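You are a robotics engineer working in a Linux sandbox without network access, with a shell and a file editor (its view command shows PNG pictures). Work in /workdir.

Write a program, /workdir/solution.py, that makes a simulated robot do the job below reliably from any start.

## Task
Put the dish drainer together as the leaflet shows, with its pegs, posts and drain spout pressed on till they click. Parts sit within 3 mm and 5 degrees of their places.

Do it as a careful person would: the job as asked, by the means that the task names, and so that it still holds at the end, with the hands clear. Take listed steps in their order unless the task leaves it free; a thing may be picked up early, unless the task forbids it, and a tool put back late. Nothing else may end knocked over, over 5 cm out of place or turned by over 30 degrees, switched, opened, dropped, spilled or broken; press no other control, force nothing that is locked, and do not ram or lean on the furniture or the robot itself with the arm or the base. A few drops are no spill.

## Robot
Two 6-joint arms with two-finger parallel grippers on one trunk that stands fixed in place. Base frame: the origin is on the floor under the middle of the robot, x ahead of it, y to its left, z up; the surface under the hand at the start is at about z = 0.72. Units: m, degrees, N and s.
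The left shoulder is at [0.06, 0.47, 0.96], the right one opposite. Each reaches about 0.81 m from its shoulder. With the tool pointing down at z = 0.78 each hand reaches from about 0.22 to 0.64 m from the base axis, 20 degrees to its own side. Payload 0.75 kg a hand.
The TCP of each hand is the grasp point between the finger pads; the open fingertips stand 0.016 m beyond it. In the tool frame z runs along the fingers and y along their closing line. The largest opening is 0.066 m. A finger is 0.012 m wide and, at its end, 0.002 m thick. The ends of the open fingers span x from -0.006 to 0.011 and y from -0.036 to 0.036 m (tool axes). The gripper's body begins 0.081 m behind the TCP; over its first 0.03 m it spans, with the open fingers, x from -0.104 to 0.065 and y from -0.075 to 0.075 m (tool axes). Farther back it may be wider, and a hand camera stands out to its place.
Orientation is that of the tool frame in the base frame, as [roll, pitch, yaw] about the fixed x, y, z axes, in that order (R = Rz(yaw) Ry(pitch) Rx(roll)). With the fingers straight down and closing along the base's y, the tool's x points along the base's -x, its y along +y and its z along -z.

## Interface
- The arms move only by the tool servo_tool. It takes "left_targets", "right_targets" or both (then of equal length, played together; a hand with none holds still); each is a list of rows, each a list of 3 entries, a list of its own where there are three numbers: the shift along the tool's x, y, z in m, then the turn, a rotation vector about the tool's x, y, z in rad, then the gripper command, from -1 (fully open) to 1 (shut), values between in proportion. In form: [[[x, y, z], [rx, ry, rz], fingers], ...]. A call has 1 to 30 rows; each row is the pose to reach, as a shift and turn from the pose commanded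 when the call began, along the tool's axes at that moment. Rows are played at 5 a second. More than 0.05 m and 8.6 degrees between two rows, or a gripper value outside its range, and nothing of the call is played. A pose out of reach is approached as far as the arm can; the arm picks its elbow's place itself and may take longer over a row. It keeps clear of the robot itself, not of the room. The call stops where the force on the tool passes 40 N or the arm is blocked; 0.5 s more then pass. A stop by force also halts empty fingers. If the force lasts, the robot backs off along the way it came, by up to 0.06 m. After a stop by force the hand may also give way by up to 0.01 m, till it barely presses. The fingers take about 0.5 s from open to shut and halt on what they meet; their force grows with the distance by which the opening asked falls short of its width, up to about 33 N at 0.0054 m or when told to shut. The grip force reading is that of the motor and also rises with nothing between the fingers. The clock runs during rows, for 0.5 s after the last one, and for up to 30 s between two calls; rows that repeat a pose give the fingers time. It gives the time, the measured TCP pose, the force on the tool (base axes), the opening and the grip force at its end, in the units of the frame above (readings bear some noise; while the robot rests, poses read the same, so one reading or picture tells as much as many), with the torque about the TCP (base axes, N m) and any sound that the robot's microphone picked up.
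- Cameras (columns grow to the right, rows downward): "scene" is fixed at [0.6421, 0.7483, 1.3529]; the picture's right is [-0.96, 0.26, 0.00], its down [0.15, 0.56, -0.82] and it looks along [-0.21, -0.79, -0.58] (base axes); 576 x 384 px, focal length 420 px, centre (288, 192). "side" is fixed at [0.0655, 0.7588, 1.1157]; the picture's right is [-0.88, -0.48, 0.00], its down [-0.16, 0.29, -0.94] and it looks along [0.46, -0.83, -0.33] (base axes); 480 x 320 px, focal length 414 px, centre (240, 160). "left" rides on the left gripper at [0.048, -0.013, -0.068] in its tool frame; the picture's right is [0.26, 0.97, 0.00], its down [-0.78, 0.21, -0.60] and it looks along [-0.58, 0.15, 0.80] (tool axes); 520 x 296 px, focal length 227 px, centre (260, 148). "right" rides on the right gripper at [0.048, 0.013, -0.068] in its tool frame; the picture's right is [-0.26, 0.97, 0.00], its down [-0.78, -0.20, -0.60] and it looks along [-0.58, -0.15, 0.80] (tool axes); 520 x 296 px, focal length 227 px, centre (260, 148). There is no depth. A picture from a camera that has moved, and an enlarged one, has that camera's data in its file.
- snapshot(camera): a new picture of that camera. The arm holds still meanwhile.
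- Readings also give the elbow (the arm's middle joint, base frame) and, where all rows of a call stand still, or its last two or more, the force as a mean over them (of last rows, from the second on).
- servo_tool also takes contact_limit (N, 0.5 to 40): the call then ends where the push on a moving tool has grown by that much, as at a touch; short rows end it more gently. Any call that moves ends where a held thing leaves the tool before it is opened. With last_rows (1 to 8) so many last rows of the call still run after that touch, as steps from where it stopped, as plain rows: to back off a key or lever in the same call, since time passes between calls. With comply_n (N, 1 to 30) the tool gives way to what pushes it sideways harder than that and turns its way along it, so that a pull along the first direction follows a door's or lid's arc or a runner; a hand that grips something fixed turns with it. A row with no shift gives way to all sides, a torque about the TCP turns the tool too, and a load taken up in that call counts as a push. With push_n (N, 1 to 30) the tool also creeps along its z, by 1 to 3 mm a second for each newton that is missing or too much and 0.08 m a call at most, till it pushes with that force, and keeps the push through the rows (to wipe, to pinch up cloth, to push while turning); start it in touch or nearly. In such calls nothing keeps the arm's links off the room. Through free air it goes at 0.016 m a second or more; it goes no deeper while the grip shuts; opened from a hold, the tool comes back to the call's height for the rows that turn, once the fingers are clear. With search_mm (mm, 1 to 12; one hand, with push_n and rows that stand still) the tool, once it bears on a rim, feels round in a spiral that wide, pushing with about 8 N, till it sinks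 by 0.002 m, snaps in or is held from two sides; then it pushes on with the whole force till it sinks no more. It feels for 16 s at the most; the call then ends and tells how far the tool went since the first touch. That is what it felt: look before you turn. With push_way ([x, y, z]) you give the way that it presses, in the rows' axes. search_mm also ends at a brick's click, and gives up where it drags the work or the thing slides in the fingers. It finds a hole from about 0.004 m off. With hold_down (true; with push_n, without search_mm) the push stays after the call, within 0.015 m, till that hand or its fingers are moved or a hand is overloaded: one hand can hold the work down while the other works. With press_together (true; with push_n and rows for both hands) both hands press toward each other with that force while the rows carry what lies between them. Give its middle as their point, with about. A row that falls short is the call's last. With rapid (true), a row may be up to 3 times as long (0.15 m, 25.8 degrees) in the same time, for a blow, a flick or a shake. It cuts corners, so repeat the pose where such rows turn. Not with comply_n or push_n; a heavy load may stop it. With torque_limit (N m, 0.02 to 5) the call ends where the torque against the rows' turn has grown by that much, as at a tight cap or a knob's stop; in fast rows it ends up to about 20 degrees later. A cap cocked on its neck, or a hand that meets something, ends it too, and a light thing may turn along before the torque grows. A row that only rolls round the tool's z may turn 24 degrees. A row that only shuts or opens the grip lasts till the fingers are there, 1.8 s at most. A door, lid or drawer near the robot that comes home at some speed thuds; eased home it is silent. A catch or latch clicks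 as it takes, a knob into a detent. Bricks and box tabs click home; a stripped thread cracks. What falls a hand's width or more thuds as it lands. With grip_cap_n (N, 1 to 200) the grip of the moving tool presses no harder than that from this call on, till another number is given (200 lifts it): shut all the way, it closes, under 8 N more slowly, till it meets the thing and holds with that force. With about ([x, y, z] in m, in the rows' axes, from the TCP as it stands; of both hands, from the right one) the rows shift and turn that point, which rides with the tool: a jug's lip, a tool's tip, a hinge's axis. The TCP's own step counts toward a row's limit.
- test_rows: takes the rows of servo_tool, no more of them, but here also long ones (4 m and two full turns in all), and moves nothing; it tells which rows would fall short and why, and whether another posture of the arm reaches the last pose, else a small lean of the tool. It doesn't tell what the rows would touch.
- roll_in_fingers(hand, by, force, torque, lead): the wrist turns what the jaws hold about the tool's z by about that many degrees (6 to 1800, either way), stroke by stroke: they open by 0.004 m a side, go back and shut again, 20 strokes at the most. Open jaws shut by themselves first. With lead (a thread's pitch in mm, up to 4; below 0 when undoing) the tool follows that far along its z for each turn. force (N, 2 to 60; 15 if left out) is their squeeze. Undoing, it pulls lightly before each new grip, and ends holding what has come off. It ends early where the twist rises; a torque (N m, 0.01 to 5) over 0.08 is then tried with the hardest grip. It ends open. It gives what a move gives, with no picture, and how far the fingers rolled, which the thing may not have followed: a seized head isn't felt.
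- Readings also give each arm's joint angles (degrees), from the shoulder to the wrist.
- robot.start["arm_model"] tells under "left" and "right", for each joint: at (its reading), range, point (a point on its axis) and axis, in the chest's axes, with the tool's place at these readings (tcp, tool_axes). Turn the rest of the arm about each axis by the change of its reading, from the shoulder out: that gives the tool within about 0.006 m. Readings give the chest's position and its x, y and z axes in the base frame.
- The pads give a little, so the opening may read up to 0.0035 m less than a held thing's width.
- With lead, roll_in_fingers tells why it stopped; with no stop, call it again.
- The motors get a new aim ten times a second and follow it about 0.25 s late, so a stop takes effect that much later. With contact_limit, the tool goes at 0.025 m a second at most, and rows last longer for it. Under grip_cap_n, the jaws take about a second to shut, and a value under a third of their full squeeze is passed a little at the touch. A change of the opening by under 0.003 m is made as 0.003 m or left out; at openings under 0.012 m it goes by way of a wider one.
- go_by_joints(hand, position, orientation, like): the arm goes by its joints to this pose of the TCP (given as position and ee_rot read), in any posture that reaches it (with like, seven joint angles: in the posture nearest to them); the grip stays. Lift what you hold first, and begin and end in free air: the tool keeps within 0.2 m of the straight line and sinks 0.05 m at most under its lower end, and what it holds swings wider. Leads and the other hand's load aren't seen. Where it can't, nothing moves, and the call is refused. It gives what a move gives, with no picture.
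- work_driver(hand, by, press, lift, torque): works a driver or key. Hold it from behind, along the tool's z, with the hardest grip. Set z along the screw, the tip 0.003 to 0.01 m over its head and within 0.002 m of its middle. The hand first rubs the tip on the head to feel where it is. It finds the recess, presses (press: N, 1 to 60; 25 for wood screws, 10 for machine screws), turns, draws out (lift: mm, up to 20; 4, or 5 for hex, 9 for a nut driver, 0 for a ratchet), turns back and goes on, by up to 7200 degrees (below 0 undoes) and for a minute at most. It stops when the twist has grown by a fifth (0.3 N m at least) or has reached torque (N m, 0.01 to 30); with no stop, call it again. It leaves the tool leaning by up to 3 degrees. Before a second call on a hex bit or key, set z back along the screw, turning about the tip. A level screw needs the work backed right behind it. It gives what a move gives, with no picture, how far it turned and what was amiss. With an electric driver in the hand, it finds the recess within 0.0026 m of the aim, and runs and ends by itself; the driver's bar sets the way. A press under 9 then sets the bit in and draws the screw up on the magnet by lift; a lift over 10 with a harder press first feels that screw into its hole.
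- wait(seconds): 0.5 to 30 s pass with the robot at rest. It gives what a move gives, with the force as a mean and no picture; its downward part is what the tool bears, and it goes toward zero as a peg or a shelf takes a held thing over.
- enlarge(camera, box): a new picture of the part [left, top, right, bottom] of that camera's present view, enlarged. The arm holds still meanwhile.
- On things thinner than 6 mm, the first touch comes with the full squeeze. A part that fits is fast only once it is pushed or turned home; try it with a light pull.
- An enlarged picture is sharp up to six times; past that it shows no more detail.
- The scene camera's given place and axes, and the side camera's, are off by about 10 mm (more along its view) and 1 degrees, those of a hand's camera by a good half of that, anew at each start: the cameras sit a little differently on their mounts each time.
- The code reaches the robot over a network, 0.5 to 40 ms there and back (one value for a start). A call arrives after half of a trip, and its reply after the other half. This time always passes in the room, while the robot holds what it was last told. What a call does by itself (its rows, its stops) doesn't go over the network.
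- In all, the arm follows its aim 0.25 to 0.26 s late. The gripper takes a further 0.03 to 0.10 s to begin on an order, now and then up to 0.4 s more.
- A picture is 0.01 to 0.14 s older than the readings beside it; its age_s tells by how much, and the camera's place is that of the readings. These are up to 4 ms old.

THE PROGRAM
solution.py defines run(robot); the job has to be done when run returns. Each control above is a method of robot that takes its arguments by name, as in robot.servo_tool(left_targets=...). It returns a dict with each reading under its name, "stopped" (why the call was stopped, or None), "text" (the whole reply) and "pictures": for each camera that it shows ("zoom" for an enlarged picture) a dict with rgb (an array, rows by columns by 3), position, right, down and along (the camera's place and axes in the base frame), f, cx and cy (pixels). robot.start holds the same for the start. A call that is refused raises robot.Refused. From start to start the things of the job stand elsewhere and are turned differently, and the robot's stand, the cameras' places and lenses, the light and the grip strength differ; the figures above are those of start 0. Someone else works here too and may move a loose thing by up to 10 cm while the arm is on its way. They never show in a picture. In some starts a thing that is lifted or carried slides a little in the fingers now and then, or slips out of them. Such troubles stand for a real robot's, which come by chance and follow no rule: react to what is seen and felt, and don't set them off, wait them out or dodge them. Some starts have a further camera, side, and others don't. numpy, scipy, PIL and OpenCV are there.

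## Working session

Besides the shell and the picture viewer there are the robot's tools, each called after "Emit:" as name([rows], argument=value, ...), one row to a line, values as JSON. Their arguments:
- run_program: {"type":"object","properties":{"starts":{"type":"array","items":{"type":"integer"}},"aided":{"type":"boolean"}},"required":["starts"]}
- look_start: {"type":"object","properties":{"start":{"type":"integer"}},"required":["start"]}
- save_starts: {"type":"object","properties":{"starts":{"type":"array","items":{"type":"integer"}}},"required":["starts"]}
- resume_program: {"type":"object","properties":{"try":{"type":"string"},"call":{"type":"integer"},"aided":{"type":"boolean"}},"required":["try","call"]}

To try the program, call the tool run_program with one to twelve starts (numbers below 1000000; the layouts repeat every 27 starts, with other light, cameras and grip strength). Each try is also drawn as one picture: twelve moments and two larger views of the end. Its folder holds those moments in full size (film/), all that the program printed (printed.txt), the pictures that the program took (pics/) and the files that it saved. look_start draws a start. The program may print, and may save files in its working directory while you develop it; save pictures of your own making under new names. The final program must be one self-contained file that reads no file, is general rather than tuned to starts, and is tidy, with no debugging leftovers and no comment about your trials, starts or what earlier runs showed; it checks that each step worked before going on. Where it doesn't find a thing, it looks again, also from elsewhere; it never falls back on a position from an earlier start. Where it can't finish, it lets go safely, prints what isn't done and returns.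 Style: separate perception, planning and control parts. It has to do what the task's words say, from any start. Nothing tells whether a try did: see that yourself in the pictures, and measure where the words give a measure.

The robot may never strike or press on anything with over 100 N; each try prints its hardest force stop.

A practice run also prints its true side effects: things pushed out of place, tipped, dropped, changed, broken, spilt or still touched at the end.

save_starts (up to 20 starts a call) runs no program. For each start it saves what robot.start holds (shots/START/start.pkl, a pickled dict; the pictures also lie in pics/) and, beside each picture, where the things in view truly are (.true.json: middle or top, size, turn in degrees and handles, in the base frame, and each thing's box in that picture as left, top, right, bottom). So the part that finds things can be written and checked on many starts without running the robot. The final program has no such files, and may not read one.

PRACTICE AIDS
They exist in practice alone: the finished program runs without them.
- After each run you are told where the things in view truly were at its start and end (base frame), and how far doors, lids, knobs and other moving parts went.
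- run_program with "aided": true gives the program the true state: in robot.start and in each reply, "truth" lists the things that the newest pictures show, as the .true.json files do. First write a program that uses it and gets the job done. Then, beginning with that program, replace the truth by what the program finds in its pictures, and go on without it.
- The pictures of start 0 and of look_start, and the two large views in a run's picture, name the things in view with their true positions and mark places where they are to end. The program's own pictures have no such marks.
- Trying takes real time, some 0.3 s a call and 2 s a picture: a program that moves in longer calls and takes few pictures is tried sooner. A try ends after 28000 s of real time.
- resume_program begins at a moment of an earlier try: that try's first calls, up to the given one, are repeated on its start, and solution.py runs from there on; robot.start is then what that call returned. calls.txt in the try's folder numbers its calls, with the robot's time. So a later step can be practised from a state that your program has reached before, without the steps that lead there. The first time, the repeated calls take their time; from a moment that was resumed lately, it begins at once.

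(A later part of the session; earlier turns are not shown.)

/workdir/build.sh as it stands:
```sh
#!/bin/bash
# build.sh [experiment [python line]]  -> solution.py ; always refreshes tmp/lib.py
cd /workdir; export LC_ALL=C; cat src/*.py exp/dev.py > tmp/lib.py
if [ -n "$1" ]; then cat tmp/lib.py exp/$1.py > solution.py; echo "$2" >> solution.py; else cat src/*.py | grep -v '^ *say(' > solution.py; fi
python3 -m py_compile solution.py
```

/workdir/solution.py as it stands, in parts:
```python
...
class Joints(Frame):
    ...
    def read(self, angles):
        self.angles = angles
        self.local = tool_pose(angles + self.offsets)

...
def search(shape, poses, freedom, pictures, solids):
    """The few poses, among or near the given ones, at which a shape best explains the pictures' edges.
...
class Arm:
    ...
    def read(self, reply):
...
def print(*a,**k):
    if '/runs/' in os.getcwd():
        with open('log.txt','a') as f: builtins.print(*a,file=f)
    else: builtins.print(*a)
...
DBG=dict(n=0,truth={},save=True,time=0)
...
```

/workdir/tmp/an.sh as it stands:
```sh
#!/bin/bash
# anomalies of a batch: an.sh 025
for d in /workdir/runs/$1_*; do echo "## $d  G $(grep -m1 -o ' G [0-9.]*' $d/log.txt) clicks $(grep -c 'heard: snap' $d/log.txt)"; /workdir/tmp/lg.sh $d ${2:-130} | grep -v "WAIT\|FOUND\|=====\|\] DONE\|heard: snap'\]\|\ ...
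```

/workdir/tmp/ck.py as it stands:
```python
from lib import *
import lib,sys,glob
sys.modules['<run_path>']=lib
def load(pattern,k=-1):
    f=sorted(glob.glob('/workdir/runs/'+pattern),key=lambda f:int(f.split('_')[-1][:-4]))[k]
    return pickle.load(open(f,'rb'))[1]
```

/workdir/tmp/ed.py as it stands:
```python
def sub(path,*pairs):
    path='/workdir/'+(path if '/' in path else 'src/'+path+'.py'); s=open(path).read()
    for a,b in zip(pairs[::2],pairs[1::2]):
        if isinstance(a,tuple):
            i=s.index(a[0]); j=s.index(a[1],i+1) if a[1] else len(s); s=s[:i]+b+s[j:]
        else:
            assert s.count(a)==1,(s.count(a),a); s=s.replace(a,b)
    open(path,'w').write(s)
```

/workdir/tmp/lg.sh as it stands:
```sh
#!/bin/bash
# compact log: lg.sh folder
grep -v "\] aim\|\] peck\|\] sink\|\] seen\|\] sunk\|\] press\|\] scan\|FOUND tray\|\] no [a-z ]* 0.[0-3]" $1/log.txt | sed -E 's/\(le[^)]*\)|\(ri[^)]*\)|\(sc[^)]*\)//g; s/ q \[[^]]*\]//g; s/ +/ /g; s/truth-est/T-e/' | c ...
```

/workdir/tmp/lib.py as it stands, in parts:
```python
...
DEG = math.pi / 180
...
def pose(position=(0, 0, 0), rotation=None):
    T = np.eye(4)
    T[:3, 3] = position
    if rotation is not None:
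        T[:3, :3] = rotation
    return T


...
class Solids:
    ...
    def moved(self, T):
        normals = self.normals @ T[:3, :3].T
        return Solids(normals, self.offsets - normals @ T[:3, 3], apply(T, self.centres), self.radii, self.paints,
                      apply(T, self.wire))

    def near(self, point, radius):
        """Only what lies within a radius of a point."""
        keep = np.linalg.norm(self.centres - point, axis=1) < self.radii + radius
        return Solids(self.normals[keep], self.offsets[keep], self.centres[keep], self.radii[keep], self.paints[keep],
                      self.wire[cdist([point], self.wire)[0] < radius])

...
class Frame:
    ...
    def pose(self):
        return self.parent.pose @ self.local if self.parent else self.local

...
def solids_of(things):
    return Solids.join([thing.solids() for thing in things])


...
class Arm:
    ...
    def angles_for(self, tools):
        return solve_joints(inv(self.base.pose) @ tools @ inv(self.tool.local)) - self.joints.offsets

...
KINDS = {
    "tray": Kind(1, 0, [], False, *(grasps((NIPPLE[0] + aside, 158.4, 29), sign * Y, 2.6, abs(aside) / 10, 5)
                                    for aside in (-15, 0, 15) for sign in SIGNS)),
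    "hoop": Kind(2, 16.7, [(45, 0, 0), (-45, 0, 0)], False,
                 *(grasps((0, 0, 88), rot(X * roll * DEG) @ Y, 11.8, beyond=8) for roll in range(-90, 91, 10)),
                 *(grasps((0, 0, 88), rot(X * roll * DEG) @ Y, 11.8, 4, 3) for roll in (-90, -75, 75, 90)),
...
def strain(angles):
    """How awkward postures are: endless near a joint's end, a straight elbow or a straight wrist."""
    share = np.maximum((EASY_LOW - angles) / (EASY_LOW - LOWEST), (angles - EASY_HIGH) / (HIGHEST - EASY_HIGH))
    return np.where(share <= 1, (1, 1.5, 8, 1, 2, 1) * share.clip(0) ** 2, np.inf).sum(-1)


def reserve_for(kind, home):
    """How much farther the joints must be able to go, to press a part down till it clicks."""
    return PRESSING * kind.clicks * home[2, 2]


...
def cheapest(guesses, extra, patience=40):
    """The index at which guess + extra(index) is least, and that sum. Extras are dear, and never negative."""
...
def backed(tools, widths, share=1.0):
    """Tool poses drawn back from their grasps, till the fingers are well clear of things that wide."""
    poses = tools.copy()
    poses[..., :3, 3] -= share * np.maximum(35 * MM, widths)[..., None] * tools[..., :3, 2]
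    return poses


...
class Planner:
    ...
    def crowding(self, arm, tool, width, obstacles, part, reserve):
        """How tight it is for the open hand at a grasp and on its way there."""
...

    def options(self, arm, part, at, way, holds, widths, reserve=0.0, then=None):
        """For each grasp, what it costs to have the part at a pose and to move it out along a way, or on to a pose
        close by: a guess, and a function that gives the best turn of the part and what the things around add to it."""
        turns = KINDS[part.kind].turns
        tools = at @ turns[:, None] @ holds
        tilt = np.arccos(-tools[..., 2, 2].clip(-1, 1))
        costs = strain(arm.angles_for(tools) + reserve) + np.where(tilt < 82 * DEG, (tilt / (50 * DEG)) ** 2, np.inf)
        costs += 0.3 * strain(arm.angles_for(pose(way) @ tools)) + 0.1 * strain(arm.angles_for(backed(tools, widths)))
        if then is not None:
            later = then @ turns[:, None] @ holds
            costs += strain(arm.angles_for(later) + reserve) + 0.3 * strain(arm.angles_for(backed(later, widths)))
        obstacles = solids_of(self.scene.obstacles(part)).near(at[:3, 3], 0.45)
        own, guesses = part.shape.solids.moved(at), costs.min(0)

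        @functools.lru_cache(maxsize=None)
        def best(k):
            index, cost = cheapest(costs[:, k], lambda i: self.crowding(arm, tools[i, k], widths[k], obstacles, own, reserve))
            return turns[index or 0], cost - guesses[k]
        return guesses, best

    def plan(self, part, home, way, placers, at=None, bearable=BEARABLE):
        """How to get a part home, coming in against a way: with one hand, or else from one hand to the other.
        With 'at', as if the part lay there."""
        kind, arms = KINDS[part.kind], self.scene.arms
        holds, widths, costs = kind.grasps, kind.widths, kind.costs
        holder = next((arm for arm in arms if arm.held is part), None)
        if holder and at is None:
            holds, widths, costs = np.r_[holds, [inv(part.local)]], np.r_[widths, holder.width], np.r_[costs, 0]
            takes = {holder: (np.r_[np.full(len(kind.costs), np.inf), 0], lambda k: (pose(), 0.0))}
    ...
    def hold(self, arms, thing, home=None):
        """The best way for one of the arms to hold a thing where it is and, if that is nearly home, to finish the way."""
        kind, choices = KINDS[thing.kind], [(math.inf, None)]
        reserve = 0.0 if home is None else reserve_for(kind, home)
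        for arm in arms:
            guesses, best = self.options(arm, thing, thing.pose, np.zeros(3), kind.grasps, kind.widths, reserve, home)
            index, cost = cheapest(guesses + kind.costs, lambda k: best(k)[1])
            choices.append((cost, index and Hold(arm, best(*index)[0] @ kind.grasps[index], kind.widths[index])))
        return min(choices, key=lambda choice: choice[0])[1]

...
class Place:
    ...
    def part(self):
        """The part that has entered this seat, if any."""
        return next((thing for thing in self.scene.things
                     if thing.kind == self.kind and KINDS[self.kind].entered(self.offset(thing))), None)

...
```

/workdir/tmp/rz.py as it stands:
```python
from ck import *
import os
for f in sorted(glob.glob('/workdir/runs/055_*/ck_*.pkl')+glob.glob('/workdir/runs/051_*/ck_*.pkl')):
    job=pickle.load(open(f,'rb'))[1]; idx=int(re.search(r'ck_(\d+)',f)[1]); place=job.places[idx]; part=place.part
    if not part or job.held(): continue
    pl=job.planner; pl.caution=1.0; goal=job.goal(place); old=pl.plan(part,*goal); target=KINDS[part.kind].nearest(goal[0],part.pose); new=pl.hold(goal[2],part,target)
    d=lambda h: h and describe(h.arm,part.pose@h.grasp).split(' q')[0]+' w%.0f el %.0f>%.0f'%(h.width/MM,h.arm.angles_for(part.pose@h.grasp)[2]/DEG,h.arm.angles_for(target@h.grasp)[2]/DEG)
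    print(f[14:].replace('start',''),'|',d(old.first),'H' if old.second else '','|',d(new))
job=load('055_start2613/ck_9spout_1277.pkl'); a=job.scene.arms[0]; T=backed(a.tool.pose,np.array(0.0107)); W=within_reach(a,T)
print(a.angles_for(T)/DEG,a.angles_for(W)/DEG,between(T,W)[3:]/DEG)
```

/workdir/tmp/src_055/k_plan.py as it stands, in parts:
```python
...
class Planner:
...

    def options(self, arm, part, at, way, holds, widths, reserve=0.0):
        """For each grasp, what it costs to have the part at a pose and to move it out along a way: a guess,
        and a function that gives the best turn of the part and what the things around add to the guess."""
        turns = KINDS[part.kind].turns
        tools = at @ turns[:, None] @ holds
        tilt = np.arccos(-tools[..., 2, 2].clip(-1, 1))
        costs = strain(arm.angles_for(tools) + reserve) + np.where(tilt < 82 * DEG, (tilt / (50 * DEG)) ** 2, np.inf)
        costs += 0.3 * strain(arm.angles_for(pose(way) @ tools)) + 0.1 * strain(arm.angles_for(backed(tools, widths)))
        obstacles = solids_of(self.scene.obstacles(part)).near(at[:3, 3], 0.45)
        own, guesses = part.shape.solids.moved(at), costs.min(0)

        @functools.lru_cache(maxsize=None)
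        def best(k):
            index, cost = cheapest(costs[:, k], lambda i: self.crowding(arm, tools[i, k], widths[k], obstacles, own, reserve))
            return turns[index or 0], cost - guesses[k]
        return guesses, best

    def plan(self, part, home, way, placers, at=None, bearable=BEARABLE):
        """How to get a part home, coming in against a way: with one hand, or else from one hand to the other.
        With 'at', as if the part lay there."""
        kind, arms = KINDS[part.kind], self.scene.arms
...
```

```bash
cd /workdir/tmp && python3 - <<'E'
from ed import sub
sub('k_plan',('    def options(self, arm, part, at, way','    def plan(self'),'''    def options(self, arm, part, at, way, holds, widths, reserve=0.0):
        """For each grasp, what it costs to have the part at a pose, or at several in a row, and to move it out along
        a way: a guess, and a function that gives the best turn of the part and what the things around add to it."""
        turns, stops = KINDS[part.kind].turns, np.reshape(at, (-1, 4, 4))
        tools = stops[:, None, None] @ turns[:, None] @ holds
        tilt = np.arccos(-tools[..., 2, 2].clip(-1, 1))
        costs = strain(arm.angles_for(tools) + reserve) + np.where(tilt < 82 * DEG, (tilt / (50 * DEG)) ** 2, np.inf)
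        costs += 0.3 * strain(arm.angles_for(pose(way) @ tools)) + 0.1 * strain(arm.angles_for(backed(tools, widths)))
        obstacles = solids_of(self.scene.obstacles(part)).near(stops[0, :3, 3], 0.45)
        own, costs = [part.shape.solids.moved(stop) for stop in stops], costs.sum(0)
        guesses = costs.min(0)

        @functools.lru_cache(maxsize=None)
        def best(k):
            index, cost = cheapest(costs[:, k], lambda i: sum(self.crowding(arm, tool, widths[k], obstacles, solids, reserve)
                                                              for tool, solids in zip(tools[:, i, k], own)))
            return turns[index or 0], cost - guesses[k]
        return guesses, best

''','''        reserve = 0.0 if home is None else reserve_for(kind, home)
''','''        stops, reserve = (thing.pose, 0.0) if home is None else ([thing.pose, home], reserve_for(kind, home))
''','''self.options(arm, thing, thing.pose, np.zeros(3), kind.grasps, kind.widths, reserve, home)''','''self.options(arm, thing, stops, np.zeros(3), kind.grasps, kind.widths, reserve)''')
E
cd .. && ./build.sh main "MAXT=8" && cd tmp && timeout 550 python3 -u rz.py | awk -F'|' '{a=$2;b=$3; gsub(/[- H]/,"",a); gsub(/[- ]/,"",b); if (a!=b) print; else n++} END {print n" same"}'
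```

```text
051_1757/ck_0hoop_1201.pkl | r tilt 26 roll 26 w12 el 57>62  | r tilt 16 roll -16 w12 el 46>54
051_1782/ck_0hoop_1819.pkl | r tilt 17 roll -17 w12 el 50>55  | r tilt 17 roll 17 w12 el 47>53
051_1782/ck_0hoop_327.pkl | r tilt 18 roll -15 w12 el 65>57  | r tilt 18 roll 15 w12 el 63>56
051_1782/ck_2hoop_514.pkl | l tilt 18 roll 15 w12 el 61>54  | l tilt 18 roll -15 w12 el 59>52
051_1905/ck_0hoop_398.pkl | r tilt 27 roll -25 w12 el 53>62  | r tilt 27 roll 25 w12 el 51>60
055_2438/ck_2hoop_1263.pkl | l tilt 5 roll 5 w12 el 53>42  | l tilt 5 roll -5 w12 el 55>44
055_2490/ck_2hoop_585.pkl | l tilt 6 roll 6 w12 el 81>76  | l tilt 6 roll -6 w12 el 82>78
055_2549/ck_0hoop_843.pkl | l tilt 5 roll -5 w12 el 85>90  | l tilt 15 roll -15 w12 el 68>74
055_2549/ck_1hoop_1373.pkl | l tilt 5 roll 5 w12 el 93>98  | l tilt 5 roll -5 w12 el 92>97
055_2613/ck_1hoop_1073.pkl | l tilt 5 roll -5 w12 el 41>23  | l tilt 11 roll 5 w6 el 76>69
055_2613/ck_1hoop_1215.pkl | l tilt 5 roll -5 w12 el 41>24  | l tilt 11 roll 5 w6 el 76>70
055_2613/ck_1hoop_957.pkl | l tilt 5 roll -5 w12 el 40>24  | l tilt 11 roll -5 w12 el 56>47
055_2613/ck_1hoop_991.pkl | l tilt 5 roll -5 w12 el 40>23  | l tilt 11 roll -5 w12 el 56>47
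055_2697/ck_2hoop_1822.pkl | l tilt 7 roll -7 w12 el 68>72  | l tilt 7 roll 7 w12 el 70>73
50 same
```

```bash
cd /workdir && rm -rf tmp/src_056 && cp -r src tmp/src_056 && ./build.sh main "MAXT=14"; df -h /workdir | tail -1; du -sh runs
```

```text
/dev/vda        252G   19G   63G  23% /
17G	runs
```

Emit:
run_program(starts=[2708,2735,2762,2725,2721,2714,2701,2711])

```text
start 2708: the program ran to its end; ended at 1620 s after 1929 calls; force stops 0; side effects: none; picture: runs/056_start2708/film.png
truly, at the start (base frame, m): plate hoop middle [0.44, 0.28, 0.775], turned -90.0 degrees; plate hoop middle [0.44, 0.248, 0.775], turned -90.0 degrees; plate hoop middle [0.44, 0.216, 0.775], turned -90.0 degrees; plate hoop middle [0.44, 0.184, 0.775], turned -90.0 degrees; cutlery cup middle [0.324, 0.184, 0.757], turned -45.0 degrees; orange divider middle [0.3, 0.28, 0.774], turned -90.0 degrees; side rail middle [0.229, -0.109, 0.726], turned -91.0 degrees; side rail middle [0.531, -0.088, 0.726], turned -92.0 degrees; yellow tumbler peg middle [0.434, -0.318, 0.778], turned -90.0 degrees; yellow tumbler peg middle [0.434, -0.37, 0.778], turned -90.0 degrees; yellow tumbler peg middle [0.434, -0.422, 0.778], turned -90.0 degrees; white corner post middle [0.486, -0.292, 0.772], turned -90.0 degrees; white corner post middle [0.486, -0.344, 0.772], turned -90.0 degrees; white corner post middle [0.486, -0.396, 0.772], turned -90.0 degrees; white corner post middle [0.486, -0.448, 0.772], turned -90.0 degrees; grey drain spout middle [0.347, -0.384, 0.73], turned -107.0 degrees
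truly, at the end (base frame, m): plate hoop middle [0.391, 0.061, 0.783], turned 90.0 degrees; plate hoop middle [0.39, 0.029, 0.783], turned 91.0 degrees; plate hoop middle [0.391, -0.003, 0.783], turned -89.0 degrees; plate hoop middle [0.391, -0.034, 0.783], turned 90.0 degrees; cutlery cup middle [0.427, -0.157, 0.773], turned 90.0 degrees; orange divider middle [0.427, -0.157, 0.786], turned -90.0 degrees; side rail middle [0.301, -0.049, 0.831], turned -89.0 degrees; side rail middle [0.481, -0.047, 0.831], turned -89.0 degrees; yellow tumbler peg middle [0.432, -0.082, 0.791], turned -75.0 degrees; yellow tumbler peg middle [0.352, -0.083, 0.791], turned -30.0 degrees; yellow tumbler peg middle [0.353, -0.157, 0.792], turned 90.0 degrees; white corner post middle [0.48, 0.098, 0.798], turned -105.0 degrees; white corner post middle [0.3, 0.096, 0.798], turned -121.0 degrees; white corner post middle [0.483, -0.192, 0.798], turned -119.0 degrees; white corner post middle [0.303, -0.194, 0.798], turned 45.0 degrees; grey drain spout middle [0.348, -0.238, 0.743], turned -179.0 degrees

start 2735: the program ran to its end; ended at 1560 s after 1773 calls; force stops 0; side effects: none; picture: runs/056_start2735/film.png
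truly, at the start (base frame, m): plate hoop middle [0.44, 0.28, 0.775], turned -90.0 degrees; plate hoop middle [0.44, 0.248, 0.775], turned -90.0 degrees; plate hoop middle [0.44, 0.216, 0.775], turned -90.0 degrees; plate hoop middle [0.44, 0.184, 0.775], turned -90.0 degrees; cutlery cup middle [0.324, 0.184, 0.757], turned -45.0 degrees; orange divider middle [0.3, 0.28, 0.774], turned -90.0 degrees; side rail middle [0.229, -0.109, 0.726], turned -91.0 degrees; side rail middle [0.531, -0.088, 0.726], turned -92.0 degrees; yellow tumbler peg middle [0.434, -0.318, 0.778], turned -90.0 degrees; yellow tumbler peg middle [0.434, -0.37, 0.778], turned -90.0 degrees; yellow tumbler peg middle [0.434, -0.422, 0.778], turned -90.0 degrees; white corner post middle [0.486, -0.292, 0.772], turned -90.0 degrees; white corner post middle [0.486, -0.344, 0.772], turned -90.0 degrees; white corner post middle [0.486, -0.396, 0.772], turned -90.0 degrees; white corner post middle [0.486, -0.448, 0.772], turned -90.0 degrees; grey drain spout middle [0.347, -0.384, 0.73], turned -107.0 degrees
truly, at the end (base frame, m): plate hoop middle [0.406, 0.041, 0.783], turned -91.0 degrees; plate hoop middle [0.405, 0.009, 0.783], turned -91.0 degrees; plate hoop middle [0.405, -0.023, 0.783], turned 89.0 degrees; plate hoop middle [0.405, -0.055, 0.783], turned 89.0 degrees; cutlery cup middle [0.437, -0.179, 0.773], turned 89.0 degrees; orange divider middle [0.438, -0.178, 0.786], turned -91.0 degrees; side rail middle [0.315, -0.068, 0.831], turned -91.0 degrees; side rail middle [0.494, -0.069, 0.831], turned -91.0 degrees; yellow tumbler peg middle [0.445, -0.104, 0.791], turned -121.0 degrees; yellow tumbler peg middle [0.365, -0.103, 0.791], turned -61.0 degrees; yellow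 tumbler peg middle [0.364, -0.177, 0.792], turned -166.0 degrees; white corner post middle [0.497, 0.075, 0.798], turned -121.0 degrees; white corner post middle [0.317, 0.077, 0.798], turned -122.0 degrees; white corner post middle [0.494, -0.215, 0.798], turned 13.0 degrees; white corner post middle [0.314, -0.213, 0.798], turned -91.0 degrees; grey drain spout middle [0.358, -0.258, 0.743], turned 179.0 degrees

start 2762: the program ran to its end; ended at 1635 s after 1783 calls; force stops 0; side effects: none; picture: runs/056_start2762/film.png
truly, at the start (base frame, m): plate hoop middle [0.44, 0.28, 0.775], turned -90.0 degrees; plate hoop middle [0.44, 0.248, 0.775], turned -90.0 degrees; plate hoop middle [0.44, 0.216, 0.775], turned -90.0 degrees; plate hoop middle [0.44, 0.184, 0.775], turned -90.0 degrees; cutlery cup middle [0.324, 0.184, 0.757], turned -45.0 degrees; orange divider middle [0.3, 0.28, 0.774], turned -90.0 degrees; side rail middle [0.229, -0.109, 0.726], turned -91.0 degrees; side rail middle [0.531, -0.088, 0.726], turned -92.0 degrees; yellow tumbler peg middle [0.434, -0.318, 0.778], turned -90.0 degrees; yellow tumbler peg middle [0.434, -0.37, 0.778], turned -90.0 degrees; yellow tumbler peg middle [0.434, -0.422, 0.778], turned -90.0 degrees; white corner post middle [0.486, -0.292, 0.772], turned -90.0 degrees; white corner post middle [0.486, -0.344, 0.772], turned -90.0 degrees; white corner post middle [0.486, -0.396, 0.772], turned -90.0 degrees; white corner post middle [0.486, -0.448, 0.772], turned -90.0 degrees; grey drain spout middle [0.347, -0.384, 0.73], turned -107.0 degrees
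truly, at the end (base frame, m): plate hoop middle [0.39, 0.061, 0.783], turned -90.0 degrees; plate hoop middle [0.39, 0.029, 0.783], turned -90.0 degrees; plate hoop middle [0.391, -0.003, 0.783], turned 90.0 degrees; plate hoop middle [0.391, -0.035, 0.783], turned 90.0 degrees; cutlery cup middle [0.426, -0.158, 0.773], turned 90.0 degrees; orange divider middle [0.427, -0.158, 0.786], turned -90.0 degrees; side rail middle [0.302, -0.05, 0.831], turned -90.0 degrees; side rail middle [0.481, -0.048, 0.831], turned -89.0 degrees; yellow tumbler peg middle [0.431, -0.082, 0.791], turned -120.0 degrees; yellow tumbler peg middle [0.351, -0.083, 0.791], turned -120.0 degrees; yellow tumbler peg middle [0.352, -0.157, 0.792], turned -75.0 degrees; white corner post middle [0.48, 0.097, 0.798], turned -121.0 degrees; white corner post middle [0.3, 0.096, 0.798], turned -122.0 degrees; white corner post middle [0.482, -0.193, 0.798], turned -134.0 degrees; white corner post middle [0.302, -0.194, 0.798], turned -135.0 degrees; grey drain spout middle [0.347, -0.238, 0.743], turned -180.0 degrees

start 2725: the program ran to its end; ended at 1363 s after 1623 calls; force stops 0; side effects: none; picture: runs/056_start2725/film.png
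truly, at the start (base frame, m): plate hoop middle [0.44, 0.28, 0.775], turned -90.0 degrees; plate hoop middle [0.44, 0.248, 0.775], turned -90.0 degrees; plate hoop middle [0.44, 0.216, 0.775], turned -90.0 degrees; plate hoop middle [0.44, 0.184, 0.775], turned -90.0 degrees; cutlery cup middle [0.318, 0.182, 0.757], turned 69.0 degrees; orange divider middle [0.3, 0.28, 0.774], turned -90.0 degrees; side rail middle [0.228, 0.079, 0.726], turned 88.0 degrees; side rail middle [0.535, 0.001, 0.726], turned -91.0 degrees; yellow tumbler peg middle [0.434, -0.318, 0.778], turned -90.0 degrees; yellow tumbler peg middle [0.434, -0.37, 0.778], turned -90.0 degrees; yellow tumbler peg middle [0.434, -0.422, 0.778], turned -90.0 degrees; white corner post middle [0.486, -0.292, 0.772], turned -90.0 degrees; white corner post middle [0.486, -0.344, 0.772], turned -90.0 degrees; white corner post middle [0.486, -0.396, 0.772], turned -90.0 degrees; white corner post middle [0.486, -0.448, 0.772], turned -90.0 degrees; grey drain spout middle [0.365, -0.384, 0.73], turned -138.0 degrees
truly, at the end (base frame, m): plate hoop middle [0.391, 0.063, 0.783], turned 90.0 degrees; plate hoop middle [0.392, 0.03, 0.783], turned 90.0 degrees; plate hoop middle [0.391, -0.001, 0.783], turned -90.0 degrees; plate hoop middle [0.392, -0.033, 0.783], turned 90.0 degrees; cutlery cup middle [0.425, -0.157, 0.773], turned 90.0 degrees; orange divider middle [0.425, -0.158, 0.786], turned -90.0 degrees; side rail middle [0.301, -0.047, 0.831], turned 90.0 degrees; side rail middle [0.481, -0.048, 0.831], turned -90.0 degrees; yellow tumbler peg middle [0.432, -0.081, 0.791], turned 180.0 degrees; yellow tumbler peg middle [0.352, -0.081, 0.791], turned 90.0 degrees; yellow tumbler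 peg middle [0.351, -0.155, 0.791], turned -120.0 degrees; white corner post middle [0.482, 0.098, 0.798], turned -121.0 degrees; white corner post middle [0.302, 0.098, 0.798], turned -105.0 degrees; white corner post middle [0.481, -0.192, 0.798], turned -164.0 degrees; white corner post middle [0.301, -0.192, 0.798], turned -136.0 degrees; grey drain spout middle [0.346, -0.236, 0.743], turned 180.0 degrees

start 2721: the program ran to its end; ended at 1580 s after 1878 calls; force stops 0; side effects: none; picture: runs/056_start2721/film.png
truly, at the start (base frame, m): plate hoop middle [0.54, 0.38, 0.775], turned -90.0 degrees; plate hoop middle [0.54, 0.348, 0.775], turned -90.0 degrees; plate hoop middle [0.54, 0.316, 0.775], turned -90.0 degrees; plate hoop middle [0.54, 0.284, 0.775], turned -90.0 degrees; cutlery cup middle [0.414, 0.259, 0.757], turned -82.0 degrees; orange divider middle [0.4, 0.38, 0.774], turned -90.0 degrees; side rail middle [0.339, -0.045, 0.726], turned 89.0 degrees; side rail middle [0.631, 0.086, 0.726], turned -89.0 degrees; yellow tumbler peg middle [0.534, -0.218, 0.778], turned -90.0 degrees; yellow tumbler peg middle [0.534, -0.27, 0.778], turned -90.0 degrees; yellow tumbler peg middle [0.534, -0.322, 0.778], turned -90.0 degrees; white corner post middle [0.586, -0.192, 0.772], turned -90.0 degrees; white corner post middle [0.586, -0.244, 0.772], turned -90.0 degrees; white corner post middle [0.586, -0.296, 0.772], turned -90.0 degrees; white corner post middle [0.586, -0.348, 0.772], turned -90.0 degrees; grey drain spout middle [0.446, -0.161, 0.73], turned 19.0 degrees
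truly, at the end (base frame, m): plate hoop middle [0.491, 0.161, 0.783], turned -90.0 degrees; plate hoop middle [0.491, 0.129, 0.783], turned -90.0 degrees; plate hoop middle [0.49, 0.097, 0.783], turned 90.0 degrees; plate hoop middle [0.491, 0.065, 0.783], turned 90.0 degrees; cutlery cup middle [0.525, -0.058, 0.773], turned -90.0 degrees; orange divider middle [0.525, -0.058, 0.786], turned -90.0 degrees; side rail middle [0.581, 0.051, 0.831], turned 90.0 degrees; side rail middle [0.4, 0.051, 0.831], turned -90.0 degrees; yellow tumbler peg middle [0.53, 0.017, 0.791], turned -17.0 degrees; yellow tumbler peg middle [0.45, 0.017, 0.791], turned 30.0 degrees; yellow tumbler peg middle [0.451, -0.057, 0.791], turned 180.0 degrees; white corner post middle [0.58, 0.196, 0.798], turned 1.0 degrees; white corner post middle [0.4, 0.196, 0.798], turned -2.0 degrees; white corner post middle [0.581, -0.094, 0.798], turned 166.0 degrees; white corner post middle [0.401, -0.094, 0.798], turned -136.0 degrees; grey drain spout middle [0.446, -0.138, 0.743], turned 0.0 degrees

start 2714: the program ran to its end; ended at 1496 s after 1866 calls; force stops 0; side effects: none; picture: runs/056_start2714/film.png
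truly, at the start (base frame, m): plate hoop middle [0.59, 0.28, 0.775], turned -90.0 degrees; plate hoop middle [0.59, 0.248, 0.775], turned -90.0 degrees; plate hoop middle [0.59, 0.216, 0.775], turned -90.0 degrees; plate hoop middle [0.59, 0.184, 0.775], turned -90.0 degrees; cutlery cup middle [0.466, 0.191, 0.757], turned -72.0 degrees; orange divider middle [0.45, 0.28, 0.774], turned -90.0 degrees; side rail middle [0.384, -0.047, 0.726], turned -91.0 degrees; side rail middle [0.688, -0.235, 0.726], turned -88.0 degrees; yellow tumbler peg middle [0.584, -0.318, 0.778], turned -90.0 degrees; yellow tumbler peg middle [0.584, -0.37, 0.778], turned -90.0 degrees; yellow tumbler peg middle [0.584, -0.422, 0.778], turned -90.0 degrees; white corner post middle [0.636, -0.292, 0.772], turned -90.0 degrees; white corner post middle [0.636, -0.344, 0.772], turned -90.0 degrees; white corner post middle [0.636, -0.396, 0.772], turned -90.0 degrees; white corner post middle [0.636, -0.448, 0.772], turned -90.0 degrees; grey drain spout middle [0.523, -0.269, 0.73], turned -110.0 degrees
truly, at the end (base frame, m): plate hoop middle [0.54, -0.035, 0.783], turned -90.0 degrees; plate hoop middle [0.54, -0.003, 0.783], turned -90.0 degrees; plate hoop middle [0.54, 0.029, 0.783], turned -90.0 degrees; plate hoop middle [0.54, 0.061, 0.783], turned -90.0 degrees; cutlery cup middle [0.573, -0.159, 0.773], turned -90.0 degrees; orange divider middle [0.573, -0.158, 0.786], turned -90.0 degrees; side rail middle [0.63, -0.05, 0.831], turned -90.0 degrees; side rail middle [0.449, -0.048, 0.831], turned -90.0 degrees; yellow tumbler peg middle [0.579, -0.083, 0.791], turned 46.0 degrees; yellow tumbler peg middle [0.499, -0.083, 0.791], turned 88.0 degrees; yellow tumbler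 peg middle [0.499, -0.157, 0.791], turned -105.0 degrees; white corner post middle [0.63, 0.096, 0.798], turned -46.0 degrees; white corner post middle [0.45, 0.097, 0.798], turned -93.0 degrees; white corner post middle [0.629, -0.194, 0.798], turned -119.0 degrees; white corner post middle [0.449, -0.193, 0.798], turned 31.0 degrees; grey drain spout middle [0.494, -0.238, 0.743], turned -1.0 degrees

start 2701: the program ran to its end; ended at 1623 s after 1935 calls; force stops 0; side effects: none; picture: runs/056_start2701/film.png
truly, at the start (base frame, m): plate hoop middle [0.44, 0.43, 0.775], turned -90.0 degrees; plate hoop middle [0.44, 0.398, 0.775], turned -90.0 degrees; plate hoop middle [0.44, 0.366, 0.775], turned -90.0 degrees; plate hoop middle [0.44, 0.334, 0.775], turned -90.0 degrees; cutlery cup middle [0.442, 0.529, 0.757], turned -126.0 degrees; orange divider middle [0.3, 0.43, 0.774], turned -90.0 degrees; side rail middle [0.245, 0.116, 0.726], turned -90.0 degrees; side rail middle [0.528, -0.068, 0.726], turned 91.0 degrees; yellow tumbler peg middle [0.434, -0.168, 0.778], turned -90.0 degrees; yellow tumbler peg middle [0.434, -0.22, 0.778], turned -90.0 degrees; yellow tumbler peg middle [0.434, -0.272, 0.778], turned -90.0 degrees; white corner post middle [0.486, -0.142, 0.772], turned -90.0 degrees; white corner post middle [0.486, -0.194, 0.772], turned -90.0 degrees; white corner post middle [0.486, -0.246, 0.772], turned -90.0 degrees; white corner post middle [0.486, -0.298, 0.772], turned -90.0 degrees; grey drain spout middle [0.593, -0.156, 0.73], turned 37.0 degrees
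truly, at the end (base frame, m): plate hoop middle [0.389, 0.212, 0.783], turned -90.0 degrees; plate hoop middle [0.389, 0.18, 0.783], turned 90.0 degrees; plate hoop middle [0.39, 0.148, 0.783], turned 90.0 degrees; plate hoop middle [0.389, 0.116, 0.783], turned 90.0 degrees; cutlery cup middle [0.424, -0.007, 0.773], turned -90.0 degrees; orange divider middle [0.424, -0.007, 0.786], turned 90.0 degrees; side rail middle [0.3, 0.102, 0.831], turned -90.0 degrees; side rail middle [0.479, 0.102, 0.831], turned 90.0 degrees; yellow tumbler peg middle [0.43, 0.069, 0.791], turned -90.0 degrees; yellow tumbler peg middle [0.35, 0.069, 0.791], turned -149.0 degrees; yellow tumbler peg middle [0.35, -0.005, 0.791], turned -171.0 degrees; white corner post middle [0.479, 0.248, 0.798], turned -151.0 degrees; white corner post middle [0.299, 0.247, 0.798], turned -117.0 degrees; white corner post middle [0.48, -0.042, 0.798], turned -165.0 degrees; white corner post middle [0.3, -0.043, 0.798], turned 23.0 degrees; grey drain spout middle [0.345, -0.087, 0.743], turned -180.0 degrees

start 2711: the program ran to its end; ended at 1460 s after 1730 calls; force stops 0; side effects: none; picture: runs/056_start2711/film.png
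truly, at the start (base frame, m): plate hoop middle [0.44, 0.43, 0.775], turned -90.0 degrees; plate hoop middle [0.44, 0.398, 0.775], turned -90.0 degrees; plate hoop middle [0.44, 0.366, 0.775], turned -90.0 degrees; plate hoop middle [0.44, 0.334, 0.775], turned -90.0 degrees; cutlery cup middle [0.231, 0.369, 0.757], turned 17.0 degrees; orange divider middle [0.3, 0.43, 0.774], turned -90.0 degrees; side rail middle [0.247, 0.029, 0.726], turned -89.0 degrees; side rail middle [0.534, -0.204, 0.726], turned 92.0 degrees; yellow tumbler peg middle [0.434, -0.168, 0.778], turned -90.0 degrees; yellow tumbler peg middle [0.434, -0.22, 0.778], turned -90.0 degrees; yellow tumbler peg middle [0.434, -0.272, 0.778], turned -90.0 degrees; white corner post middle [0.486, -0.142, 0.772], turned -90.0 degrees; white corner post middle [0.486, -0.194, 0.772], turned -90.0 degrees; white corner post middle [0.486, -0.246, 0.772], turned -90.0 degrees; white corner post middle [0.486, -0.298, 0.772], turned -90.0 degrees; grey drain spout middle [0.271, -0.173, 0.73], turned -53.0 degrees
truly, at the end (base frame, m): plate hoop middle [0.39, 0.208, 0.783], turned -90.0 degrees; plate hoop middle [0.39, 0.175, 0.783], turned -90.0 degrees; plate hoop middle [0.389, 0.144, 0.783], turned 90.0 degrees; plate hoop middle [0.39, 0.112, 0.783], turned -90.0 degrees; cutlery cup middle [0.423, -0.013, 0.773], turned 90.0 degrees; orange divider middle [0.423, -0.013, 0.786], turned 90.0 degrees; side rail middle [0.299, 0.098, 0.831], turned -90.0 degrees; side rail middle [0.48, 0.098, 0.831], turned 90.0 degrees; yellow tumbler peg middle [0.429, 0.064, 0.791], turned -162.0 degrees; yellow tumbler peg middle [0.349, 0.064, 0.791], turned -178.0 degrees; yellow tumbler peg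 middle [0.349, -0.01, 0.791], turned -166.0 degrees; white corner post middle [0.48, 0.242, 0.798], turned -163.0 degrees; white corner post middle [0.479, -0.048, 0.798], turned 162.0 degrees; white corner post middle [0.3, 0.243, 0.798], turned -121.0 degrees; white corner post middle [0.299, -0.047, 0.798], turned -75.0 degrees; grey drain spout middle [0.344, -0.091, 0.743], turned 180.0 degrees
```

```bash
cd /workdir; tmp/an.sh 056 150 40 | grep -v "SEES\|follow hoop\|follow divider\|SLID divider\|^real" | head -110
```

```text
## /workdir/runs/056_start2701  G  G 29.3 clicks 8
[294s L31] NOT YET hoop [ 0.13 -1.15 -0.03] [-5.23 -0.04 0.01] 
[326s L40] NOT YET hoop [ 0.14 -0.51 -0.04] [-4.59 -0.07 0.07] 
[351s L48] NOT YET hoop [ 0.14 -0.67 0.01] [-4.7 -0.1 0.14] 
[376s L56] NOT YET hoop [-0.22 -0.67 -0.01] [-4.54 -0.1 -0.03] 
[461s L77] NOT YET hoop [-0.15 -0.39 0.01] [-4.77 0.09 0.15] 
[830s L160] SLID cup [0.03 0.14 2.97] [-0.24 0.13 -0.09] approach
[1456s L265] stoop 4.5 -> 0.8 G 0.8 w 24.8 F [-6. -3. 7.] sup -1.00 
[1540s L275] stoop 2.8 -> 1.5 G 0.0 w 23.5 F [-4. 7. 20.] sup -1.00 
[1546s L276] SLID rail [ 0.48 0.99 -1.88] [-10.63 0.17 0.14] lift
The drainer is put together.
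## /workdir/runs/056_start2708  G  G 30.7 clicks 8
[98s L3] no rail 0.43 0.46 17s
[372s L40] NOT YET hoop [-0.25 0.08 -0.1 ] [-2.59 0.17 -0.07] 
[1391s L230] follow rail [0.03, 0.15] False
Trying again: the rail isn't where it was
[1452s L234] stoop 2.8 -> 0.6 G 0.5 w 25.3 F [-10. -7. 5.] sup -1.00 
[1458s L235] SLID rail [ 0.43 0.19 -0.01] [-3.52 -0.45 -0.26] lift
[1524s L244] stoop 1.1 -> 0.6 G 0.0 w 24.2 F [-4. 12. 8.] sup -1.00 
[1530s L245] SLID rail [-2.03 -2. 0.02] [10.52 0.77 -0.51] lift
The drainer is put together.
## /workdir/runs/056_start2711  G  G 33.0 clicks 8
[164s L15] NOT YET hoop [ 0.13 -0.74 -0.07] [-4.81 -0.17 0.01] 
[1288s L234] stoop 4.0 -> 0.7 G 1.0 w 25.4 F [-1. -3. 4.] sup -1.00 
[1306s L237] SLID rail [-0.13 0.01 0.63] [ 0.06 -4.14 0.09] approach
[1364s L244] stoop 1.6 -> 0.1 G 0.1 w 24.7 F [-3. -4. 8.] sup -1.00 
[1370s L245] SLID rail [-0.02 -0.87 -1.67] [ 8.45 -0.26 -0.11] lift
The drainer is put together.
## /workdir/runs/056_start2714  G  G 29.0 clicks 8
[1287s L245] stoop 3.3 -> 1.3 G 0.2 w 24.3 F [-7. -6. 12.] sup -1.00 
[1293s L246] SLID rail [ 0.73 0.35 -0.3 ] [-3.97 -0.22 -0.24] lift
 TEXT ['stopped in row 6 : the held thing left the tool; the commanded pose is now the measured one']
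Trying again: stopped in row 6 : the held thing left the tool; the commanded pose is now the measured one
[1338s L250] stoop 3.4 -> 1.2 G 1.1 w 25.6 F [-4. -5. 12.] sup -1.00 
[1411s L260] stoop 1.8 -> 1.9 G 0.1 w 24.3 F [-15. -3. 7.] sup -1.00 
[1417s L261] SLID rail [-0.69 -2.16 2.86] [16.38 -0.68 0.08] lift
[1430s L263] SLID rail [0.28 0.06 1.1 ] [ 1.87 -3.07 0.17] approach
[1466s L284] follow spout [0.46, 0.56] True
The drainer is put together.
## /workdir/runs/056_start2721  G  G 23.9 clicks 8
[975s L159] NOT YET hoop [ 0.03 -0.9 -0.02] [-5.01 -0.08 -0. ] 
[1398s L253] stoop 3.4 -> 1.4 G 0.5 w 24.4 F [-1. 6. 8.] sup -1.00 
[1404s L254] SLID rail [-1.18 0.29 -0.51] [-3.88 0.44 0.31] lift
[1489s L267] stoop 3.7 -> 1.3 G 1.3 w 24.6 F [-4. 2. 7.] sup -1.00 
[1495s L268] SLID rail [ 0.53 -0.3 -0.31] [ 3.35 1.15 -0.14] lift
The drainer is put together.
## /workdir/runs/056_start2725  G  G 33.6 clicks 8
[96s L3] no rail 0.53 0.16 0.19 20s
[1189s L218] stoop 3.5 -> 0.3 G 1.5 w 25.4 F [-2. -4. 6.] sup -1.00 
[1269s L228] stoop 1.1 -> 0.8 G 0.0 w 23.8 F [-1. 3. 14.] sup -1.00 
[1274s L229] SLID rail [0.01 1.82 2.27] [-14.98 0.72 -0.15] lift
The drainer is put together.
## /workdir/runs/056_start2735  G  G 33.0 clicks 8
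[160s L6] no rail 0.40 0.34 0.27 18s
[1279s L221] stoop 3.9 -> 0.5 G 0.7 w 25.4 F [-12. -11. 8.] sup -1.00 
[1320s L229] REARRANGE rail [ 229.01 -107.06 729.82] [-0. 0. 1.] 1.0
[1373s L234] follow tray [0.41, 0.71] True
[1390s L240] NOT YET rail [ -42.08 85.2 -103.71] [-0.13 -0.02 -0.35] 
[1470s L251] stoop 1.1 -> 0.7 G 0.0 w 24.6 F [ 0. -3. 11.] sup -1.00 
[1476s L252] SLID rail [ 0.19 2.01 -0.03] [-18.49 0.41 0.03] lift
The drainer is put together.
## /workdir/runs/056_start2762  G  G 32.5 clicks 8
[320s L29] NOT YET hoop [-0.06 -0.98 0.16] [-5.18 -0.03 0.01] 
[360s L35] NOT YET hoop [-0.03 -0.89 0.02] [-5.14 0.02 0.05] 
[508s L59] NOT YET hoop [ 0.31 -0.68 0.08] [-4.58 -0.13 0.11] 
[908s L136] follow cup [0.38, 0.72] True
[908s L136] SLID cup [-0.22 0.07 2.06] [-0.14 -3.9 0.08] approach
[1470s L243] stoop 2.6 -> 0.6 G 0.1 w 24.7 F [-10. -7. 6.] sup -1.00 
[1546s L253] stoop 0.6 -> 0.1 G 0.1 w 24.2 F [-4. 7. 6.] sup -1.00 
[1552s L254] SLID rail [-0.56 -2.29 -2.78] [17.65 0.52 0.01] lift
The drainer is put together.
```

View /workdir/runs/056_start2735/film.png

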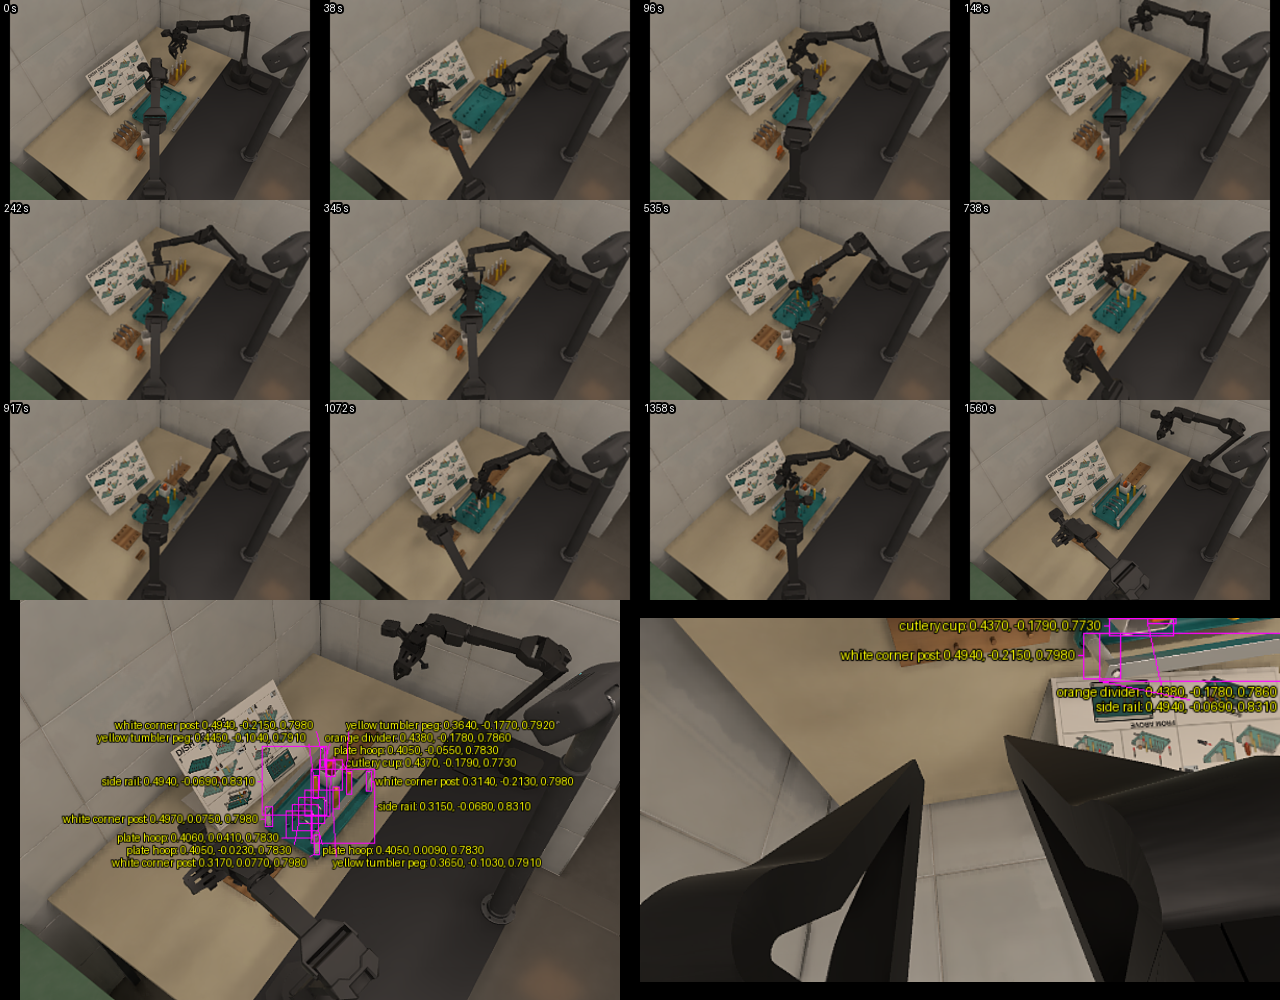

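```bash
cd /workdir && ./build.sh && wc -l solution.py && cp solution.py tmp/final_057.py && python3 - <<'E'
import ast,re,builtins,collections
src=open('/workdir/solution.py').read(); t=ast.parse(src)
names=collections.Counter(n.id for n in ast.walk(t) if isinstance(n,ast.Name) and isinstance(n.ctx,ast.Load))
attrs=collections.Counter(n.attr for n in ast.walk(t) if isinstance(n,ast.Attribute) and isinstance(n.ctx,ast.Load))
stored={n.id for n in ast.walk(t) if isinstance(n,ast.Name) and isinstance(n.ctx,ast.Store)}|{a.arg for n in ast.walk(t) if isinstance(n,ast.arguments) for a in n.args+n.kwonlyargs+[x for x in (n.vararg,n.kwarg) if x]}
defs={n.name for n in ast.walk(t) if isinstance(n,(ast.FunctionDef,ast.ClassDef))}
imps={(a.asname or a.name).split('.')[0] for n in ast.walk(t) if isinstance(n,(ast.Import,ast.ImportFrom)) for a in n.names}
exc={n.name for n in ast.walk(t) if isinstance(n,ast.ExceptHandler)}
print('undefined',[n for n in names if n not in stored|defs|imps|exc and not hasattr(builtins,n)])
print('unused defs',[d for d in defs|imps if not names[d] and not attrs[d]])
print('unused stores',[d for d in stored if not names[d]])
print('unused attrs',{n.attr for n in ast.walk(t) if isinstance(n,ast.Attribute) and isinstance(n.ctx,ast.Store) and not attrs[n.attr]})
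print('long',max(map(len,src.split('\n'))))
for i,l in enumerate(src.split('\n')):
    if re.search(r'\bopen\(|pickle|truth|say\(|DBG|print\(|TODO|\btrial|\brun \d|start \d',l): print(i+1,l.strip()[:150])
E
sed -n 1,32p solution.py; grep -n "#" solution.py | grep -v "# ====" | cut -c1-170
```

```text
2447 solution.py
undefined []
unused defs []
unused stores ['MOST_TRIES', 'MODEL_ERROR', '_']
unused attrs set()
long 134
2124 print(f"Letting go of the {self.part.kind} in its seat: {trouble}")
2427 print(f"Trying again: {trouble}")
2438 print("Not done: " + ", ".join(left) if left else "The drainer is put together.")
2446 print(f"Giving up: {trouble}")
"""Puts the dish drainer together in the leaflet's order: hoops, pegs, cup, divider, spout, posts and rails.

Perception fits edge models of the kit and the fingers to the pictures, and so estimates where the things are
together with the errors of the arms and cameras. Planning picks grasps, handovers, viewpoints and routes from that
estimate. Control guides each part into its seat while the other hand watches, presses it on till it clicks where it
has to, and looks at the result before it goes on.
"""

import collections
import contextlib
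import functools
import itertools
import math
import re

import cv2
import numpy as np
from scipy import ndimage
from scipy.spatial import ConvexHull
from scipy.spatial.distance import cdist
from scipy.spatial.transform import Rotation

# =============================================================================
# Geometry: poses are 4 x 4 matrices, lengths are in metres, angles in radians.
# =============================================================================

MM = 1e-3
DEG = math.pi / 180
X, Y, Z = np.eye(3)


def unit(v):
24:# Geometry: poses are 4 x 4 matrices, lengths are in metres, angles in radians.
114:# Arm kinematics, in the frame of the arm's shoulder.
162:# Shapes: convex solids (what hides and what collides) and edges (what shows).
308:# Models of the kit, its holders and the robot. A part goes home along its own -z.
516:# What is on the table, with the parts that each holder carries.
522:# Which of a part's own directions may point up when it lies loose, the likeliest first.
528:# Perception, 1: one Gaussian belief over the errors of arms, cameras and things.
658:# Perception, 2: matching the edges of the models with those in the pictures.
662:DIM = 58  # Below this brightness a pixel may be black, whatever its hue.
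663:GLOSS = 6  # For so many pixels from its edge a glossy thing may mirror its surroundings.
674:# How well the paint of a model (row) goes with the paint that a pixel seems to have (column).
676:    # blank teal yellow orange wood white metal grey black
738:            return  # From afar, any small dark thing within the doubt would pass for a fingertip.
842:# Perception, 3: searching the pictures for things whose place isn't known.
848:ROW_PITCH = spread((45, 45, 0), 0)  # A row of like features also fits when it is shifted by so much.
917:        depth[np.isin(paint, [*shape.solids.paints, PAPER])] = 0  # Look-alikes and the leaflet's drawings don't count.
970:# Perception, 4: the arms as they truly stand, and looking at things.
1020:        # The tool's pose is told more finely than the joints are.
1171:            return 0  # That is its twin.
1195:        if finds and freedom is FREE and thing.parent is self.table and thing.kind in SIDES_UP:  # It may well lie flat there.
1198:        if thing.kind == "cup":  # Only the ribs inside tell its sides apart.
1233:# Planning, 1: how each kind of part may be held, and where it belongs.
1301:# The leaflet's steps: the kind of part, what it goes onto, and its seats there.
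1312:# Planning, 2: grasps, handovers, places to watch from, and routes.
1325:BEARABLE = 8  # Beyond this cost it may pay to pass a part to the other hand.
1389:        self.caution = 1.0  # The share of its usual room that the palm has to keep.
1403:        # The robot keeps the hand off its own platform by where it reads it to be.
1669:# Control, 1: driving an arm whose joints sag and stick.
1709:            commands = np.r_[commands, commands[-1:], commands[-1:]]  # Time to come to rest.
1798:# Control, 2: taking a part, passing it on and setting it into its seat.
1882:        if arm.force[2] < BEARING / 2:  # It may have touched down and backed off again.
1915:        if part.kind == "rail":  # Grasped askew, it may turn flat against the pads.
2118:            if self.part.kind == "hoop":  # Let go under any strain, it tips over on its small feet.
2130:# Control, 3: looking round the table, and the job step by step.
```

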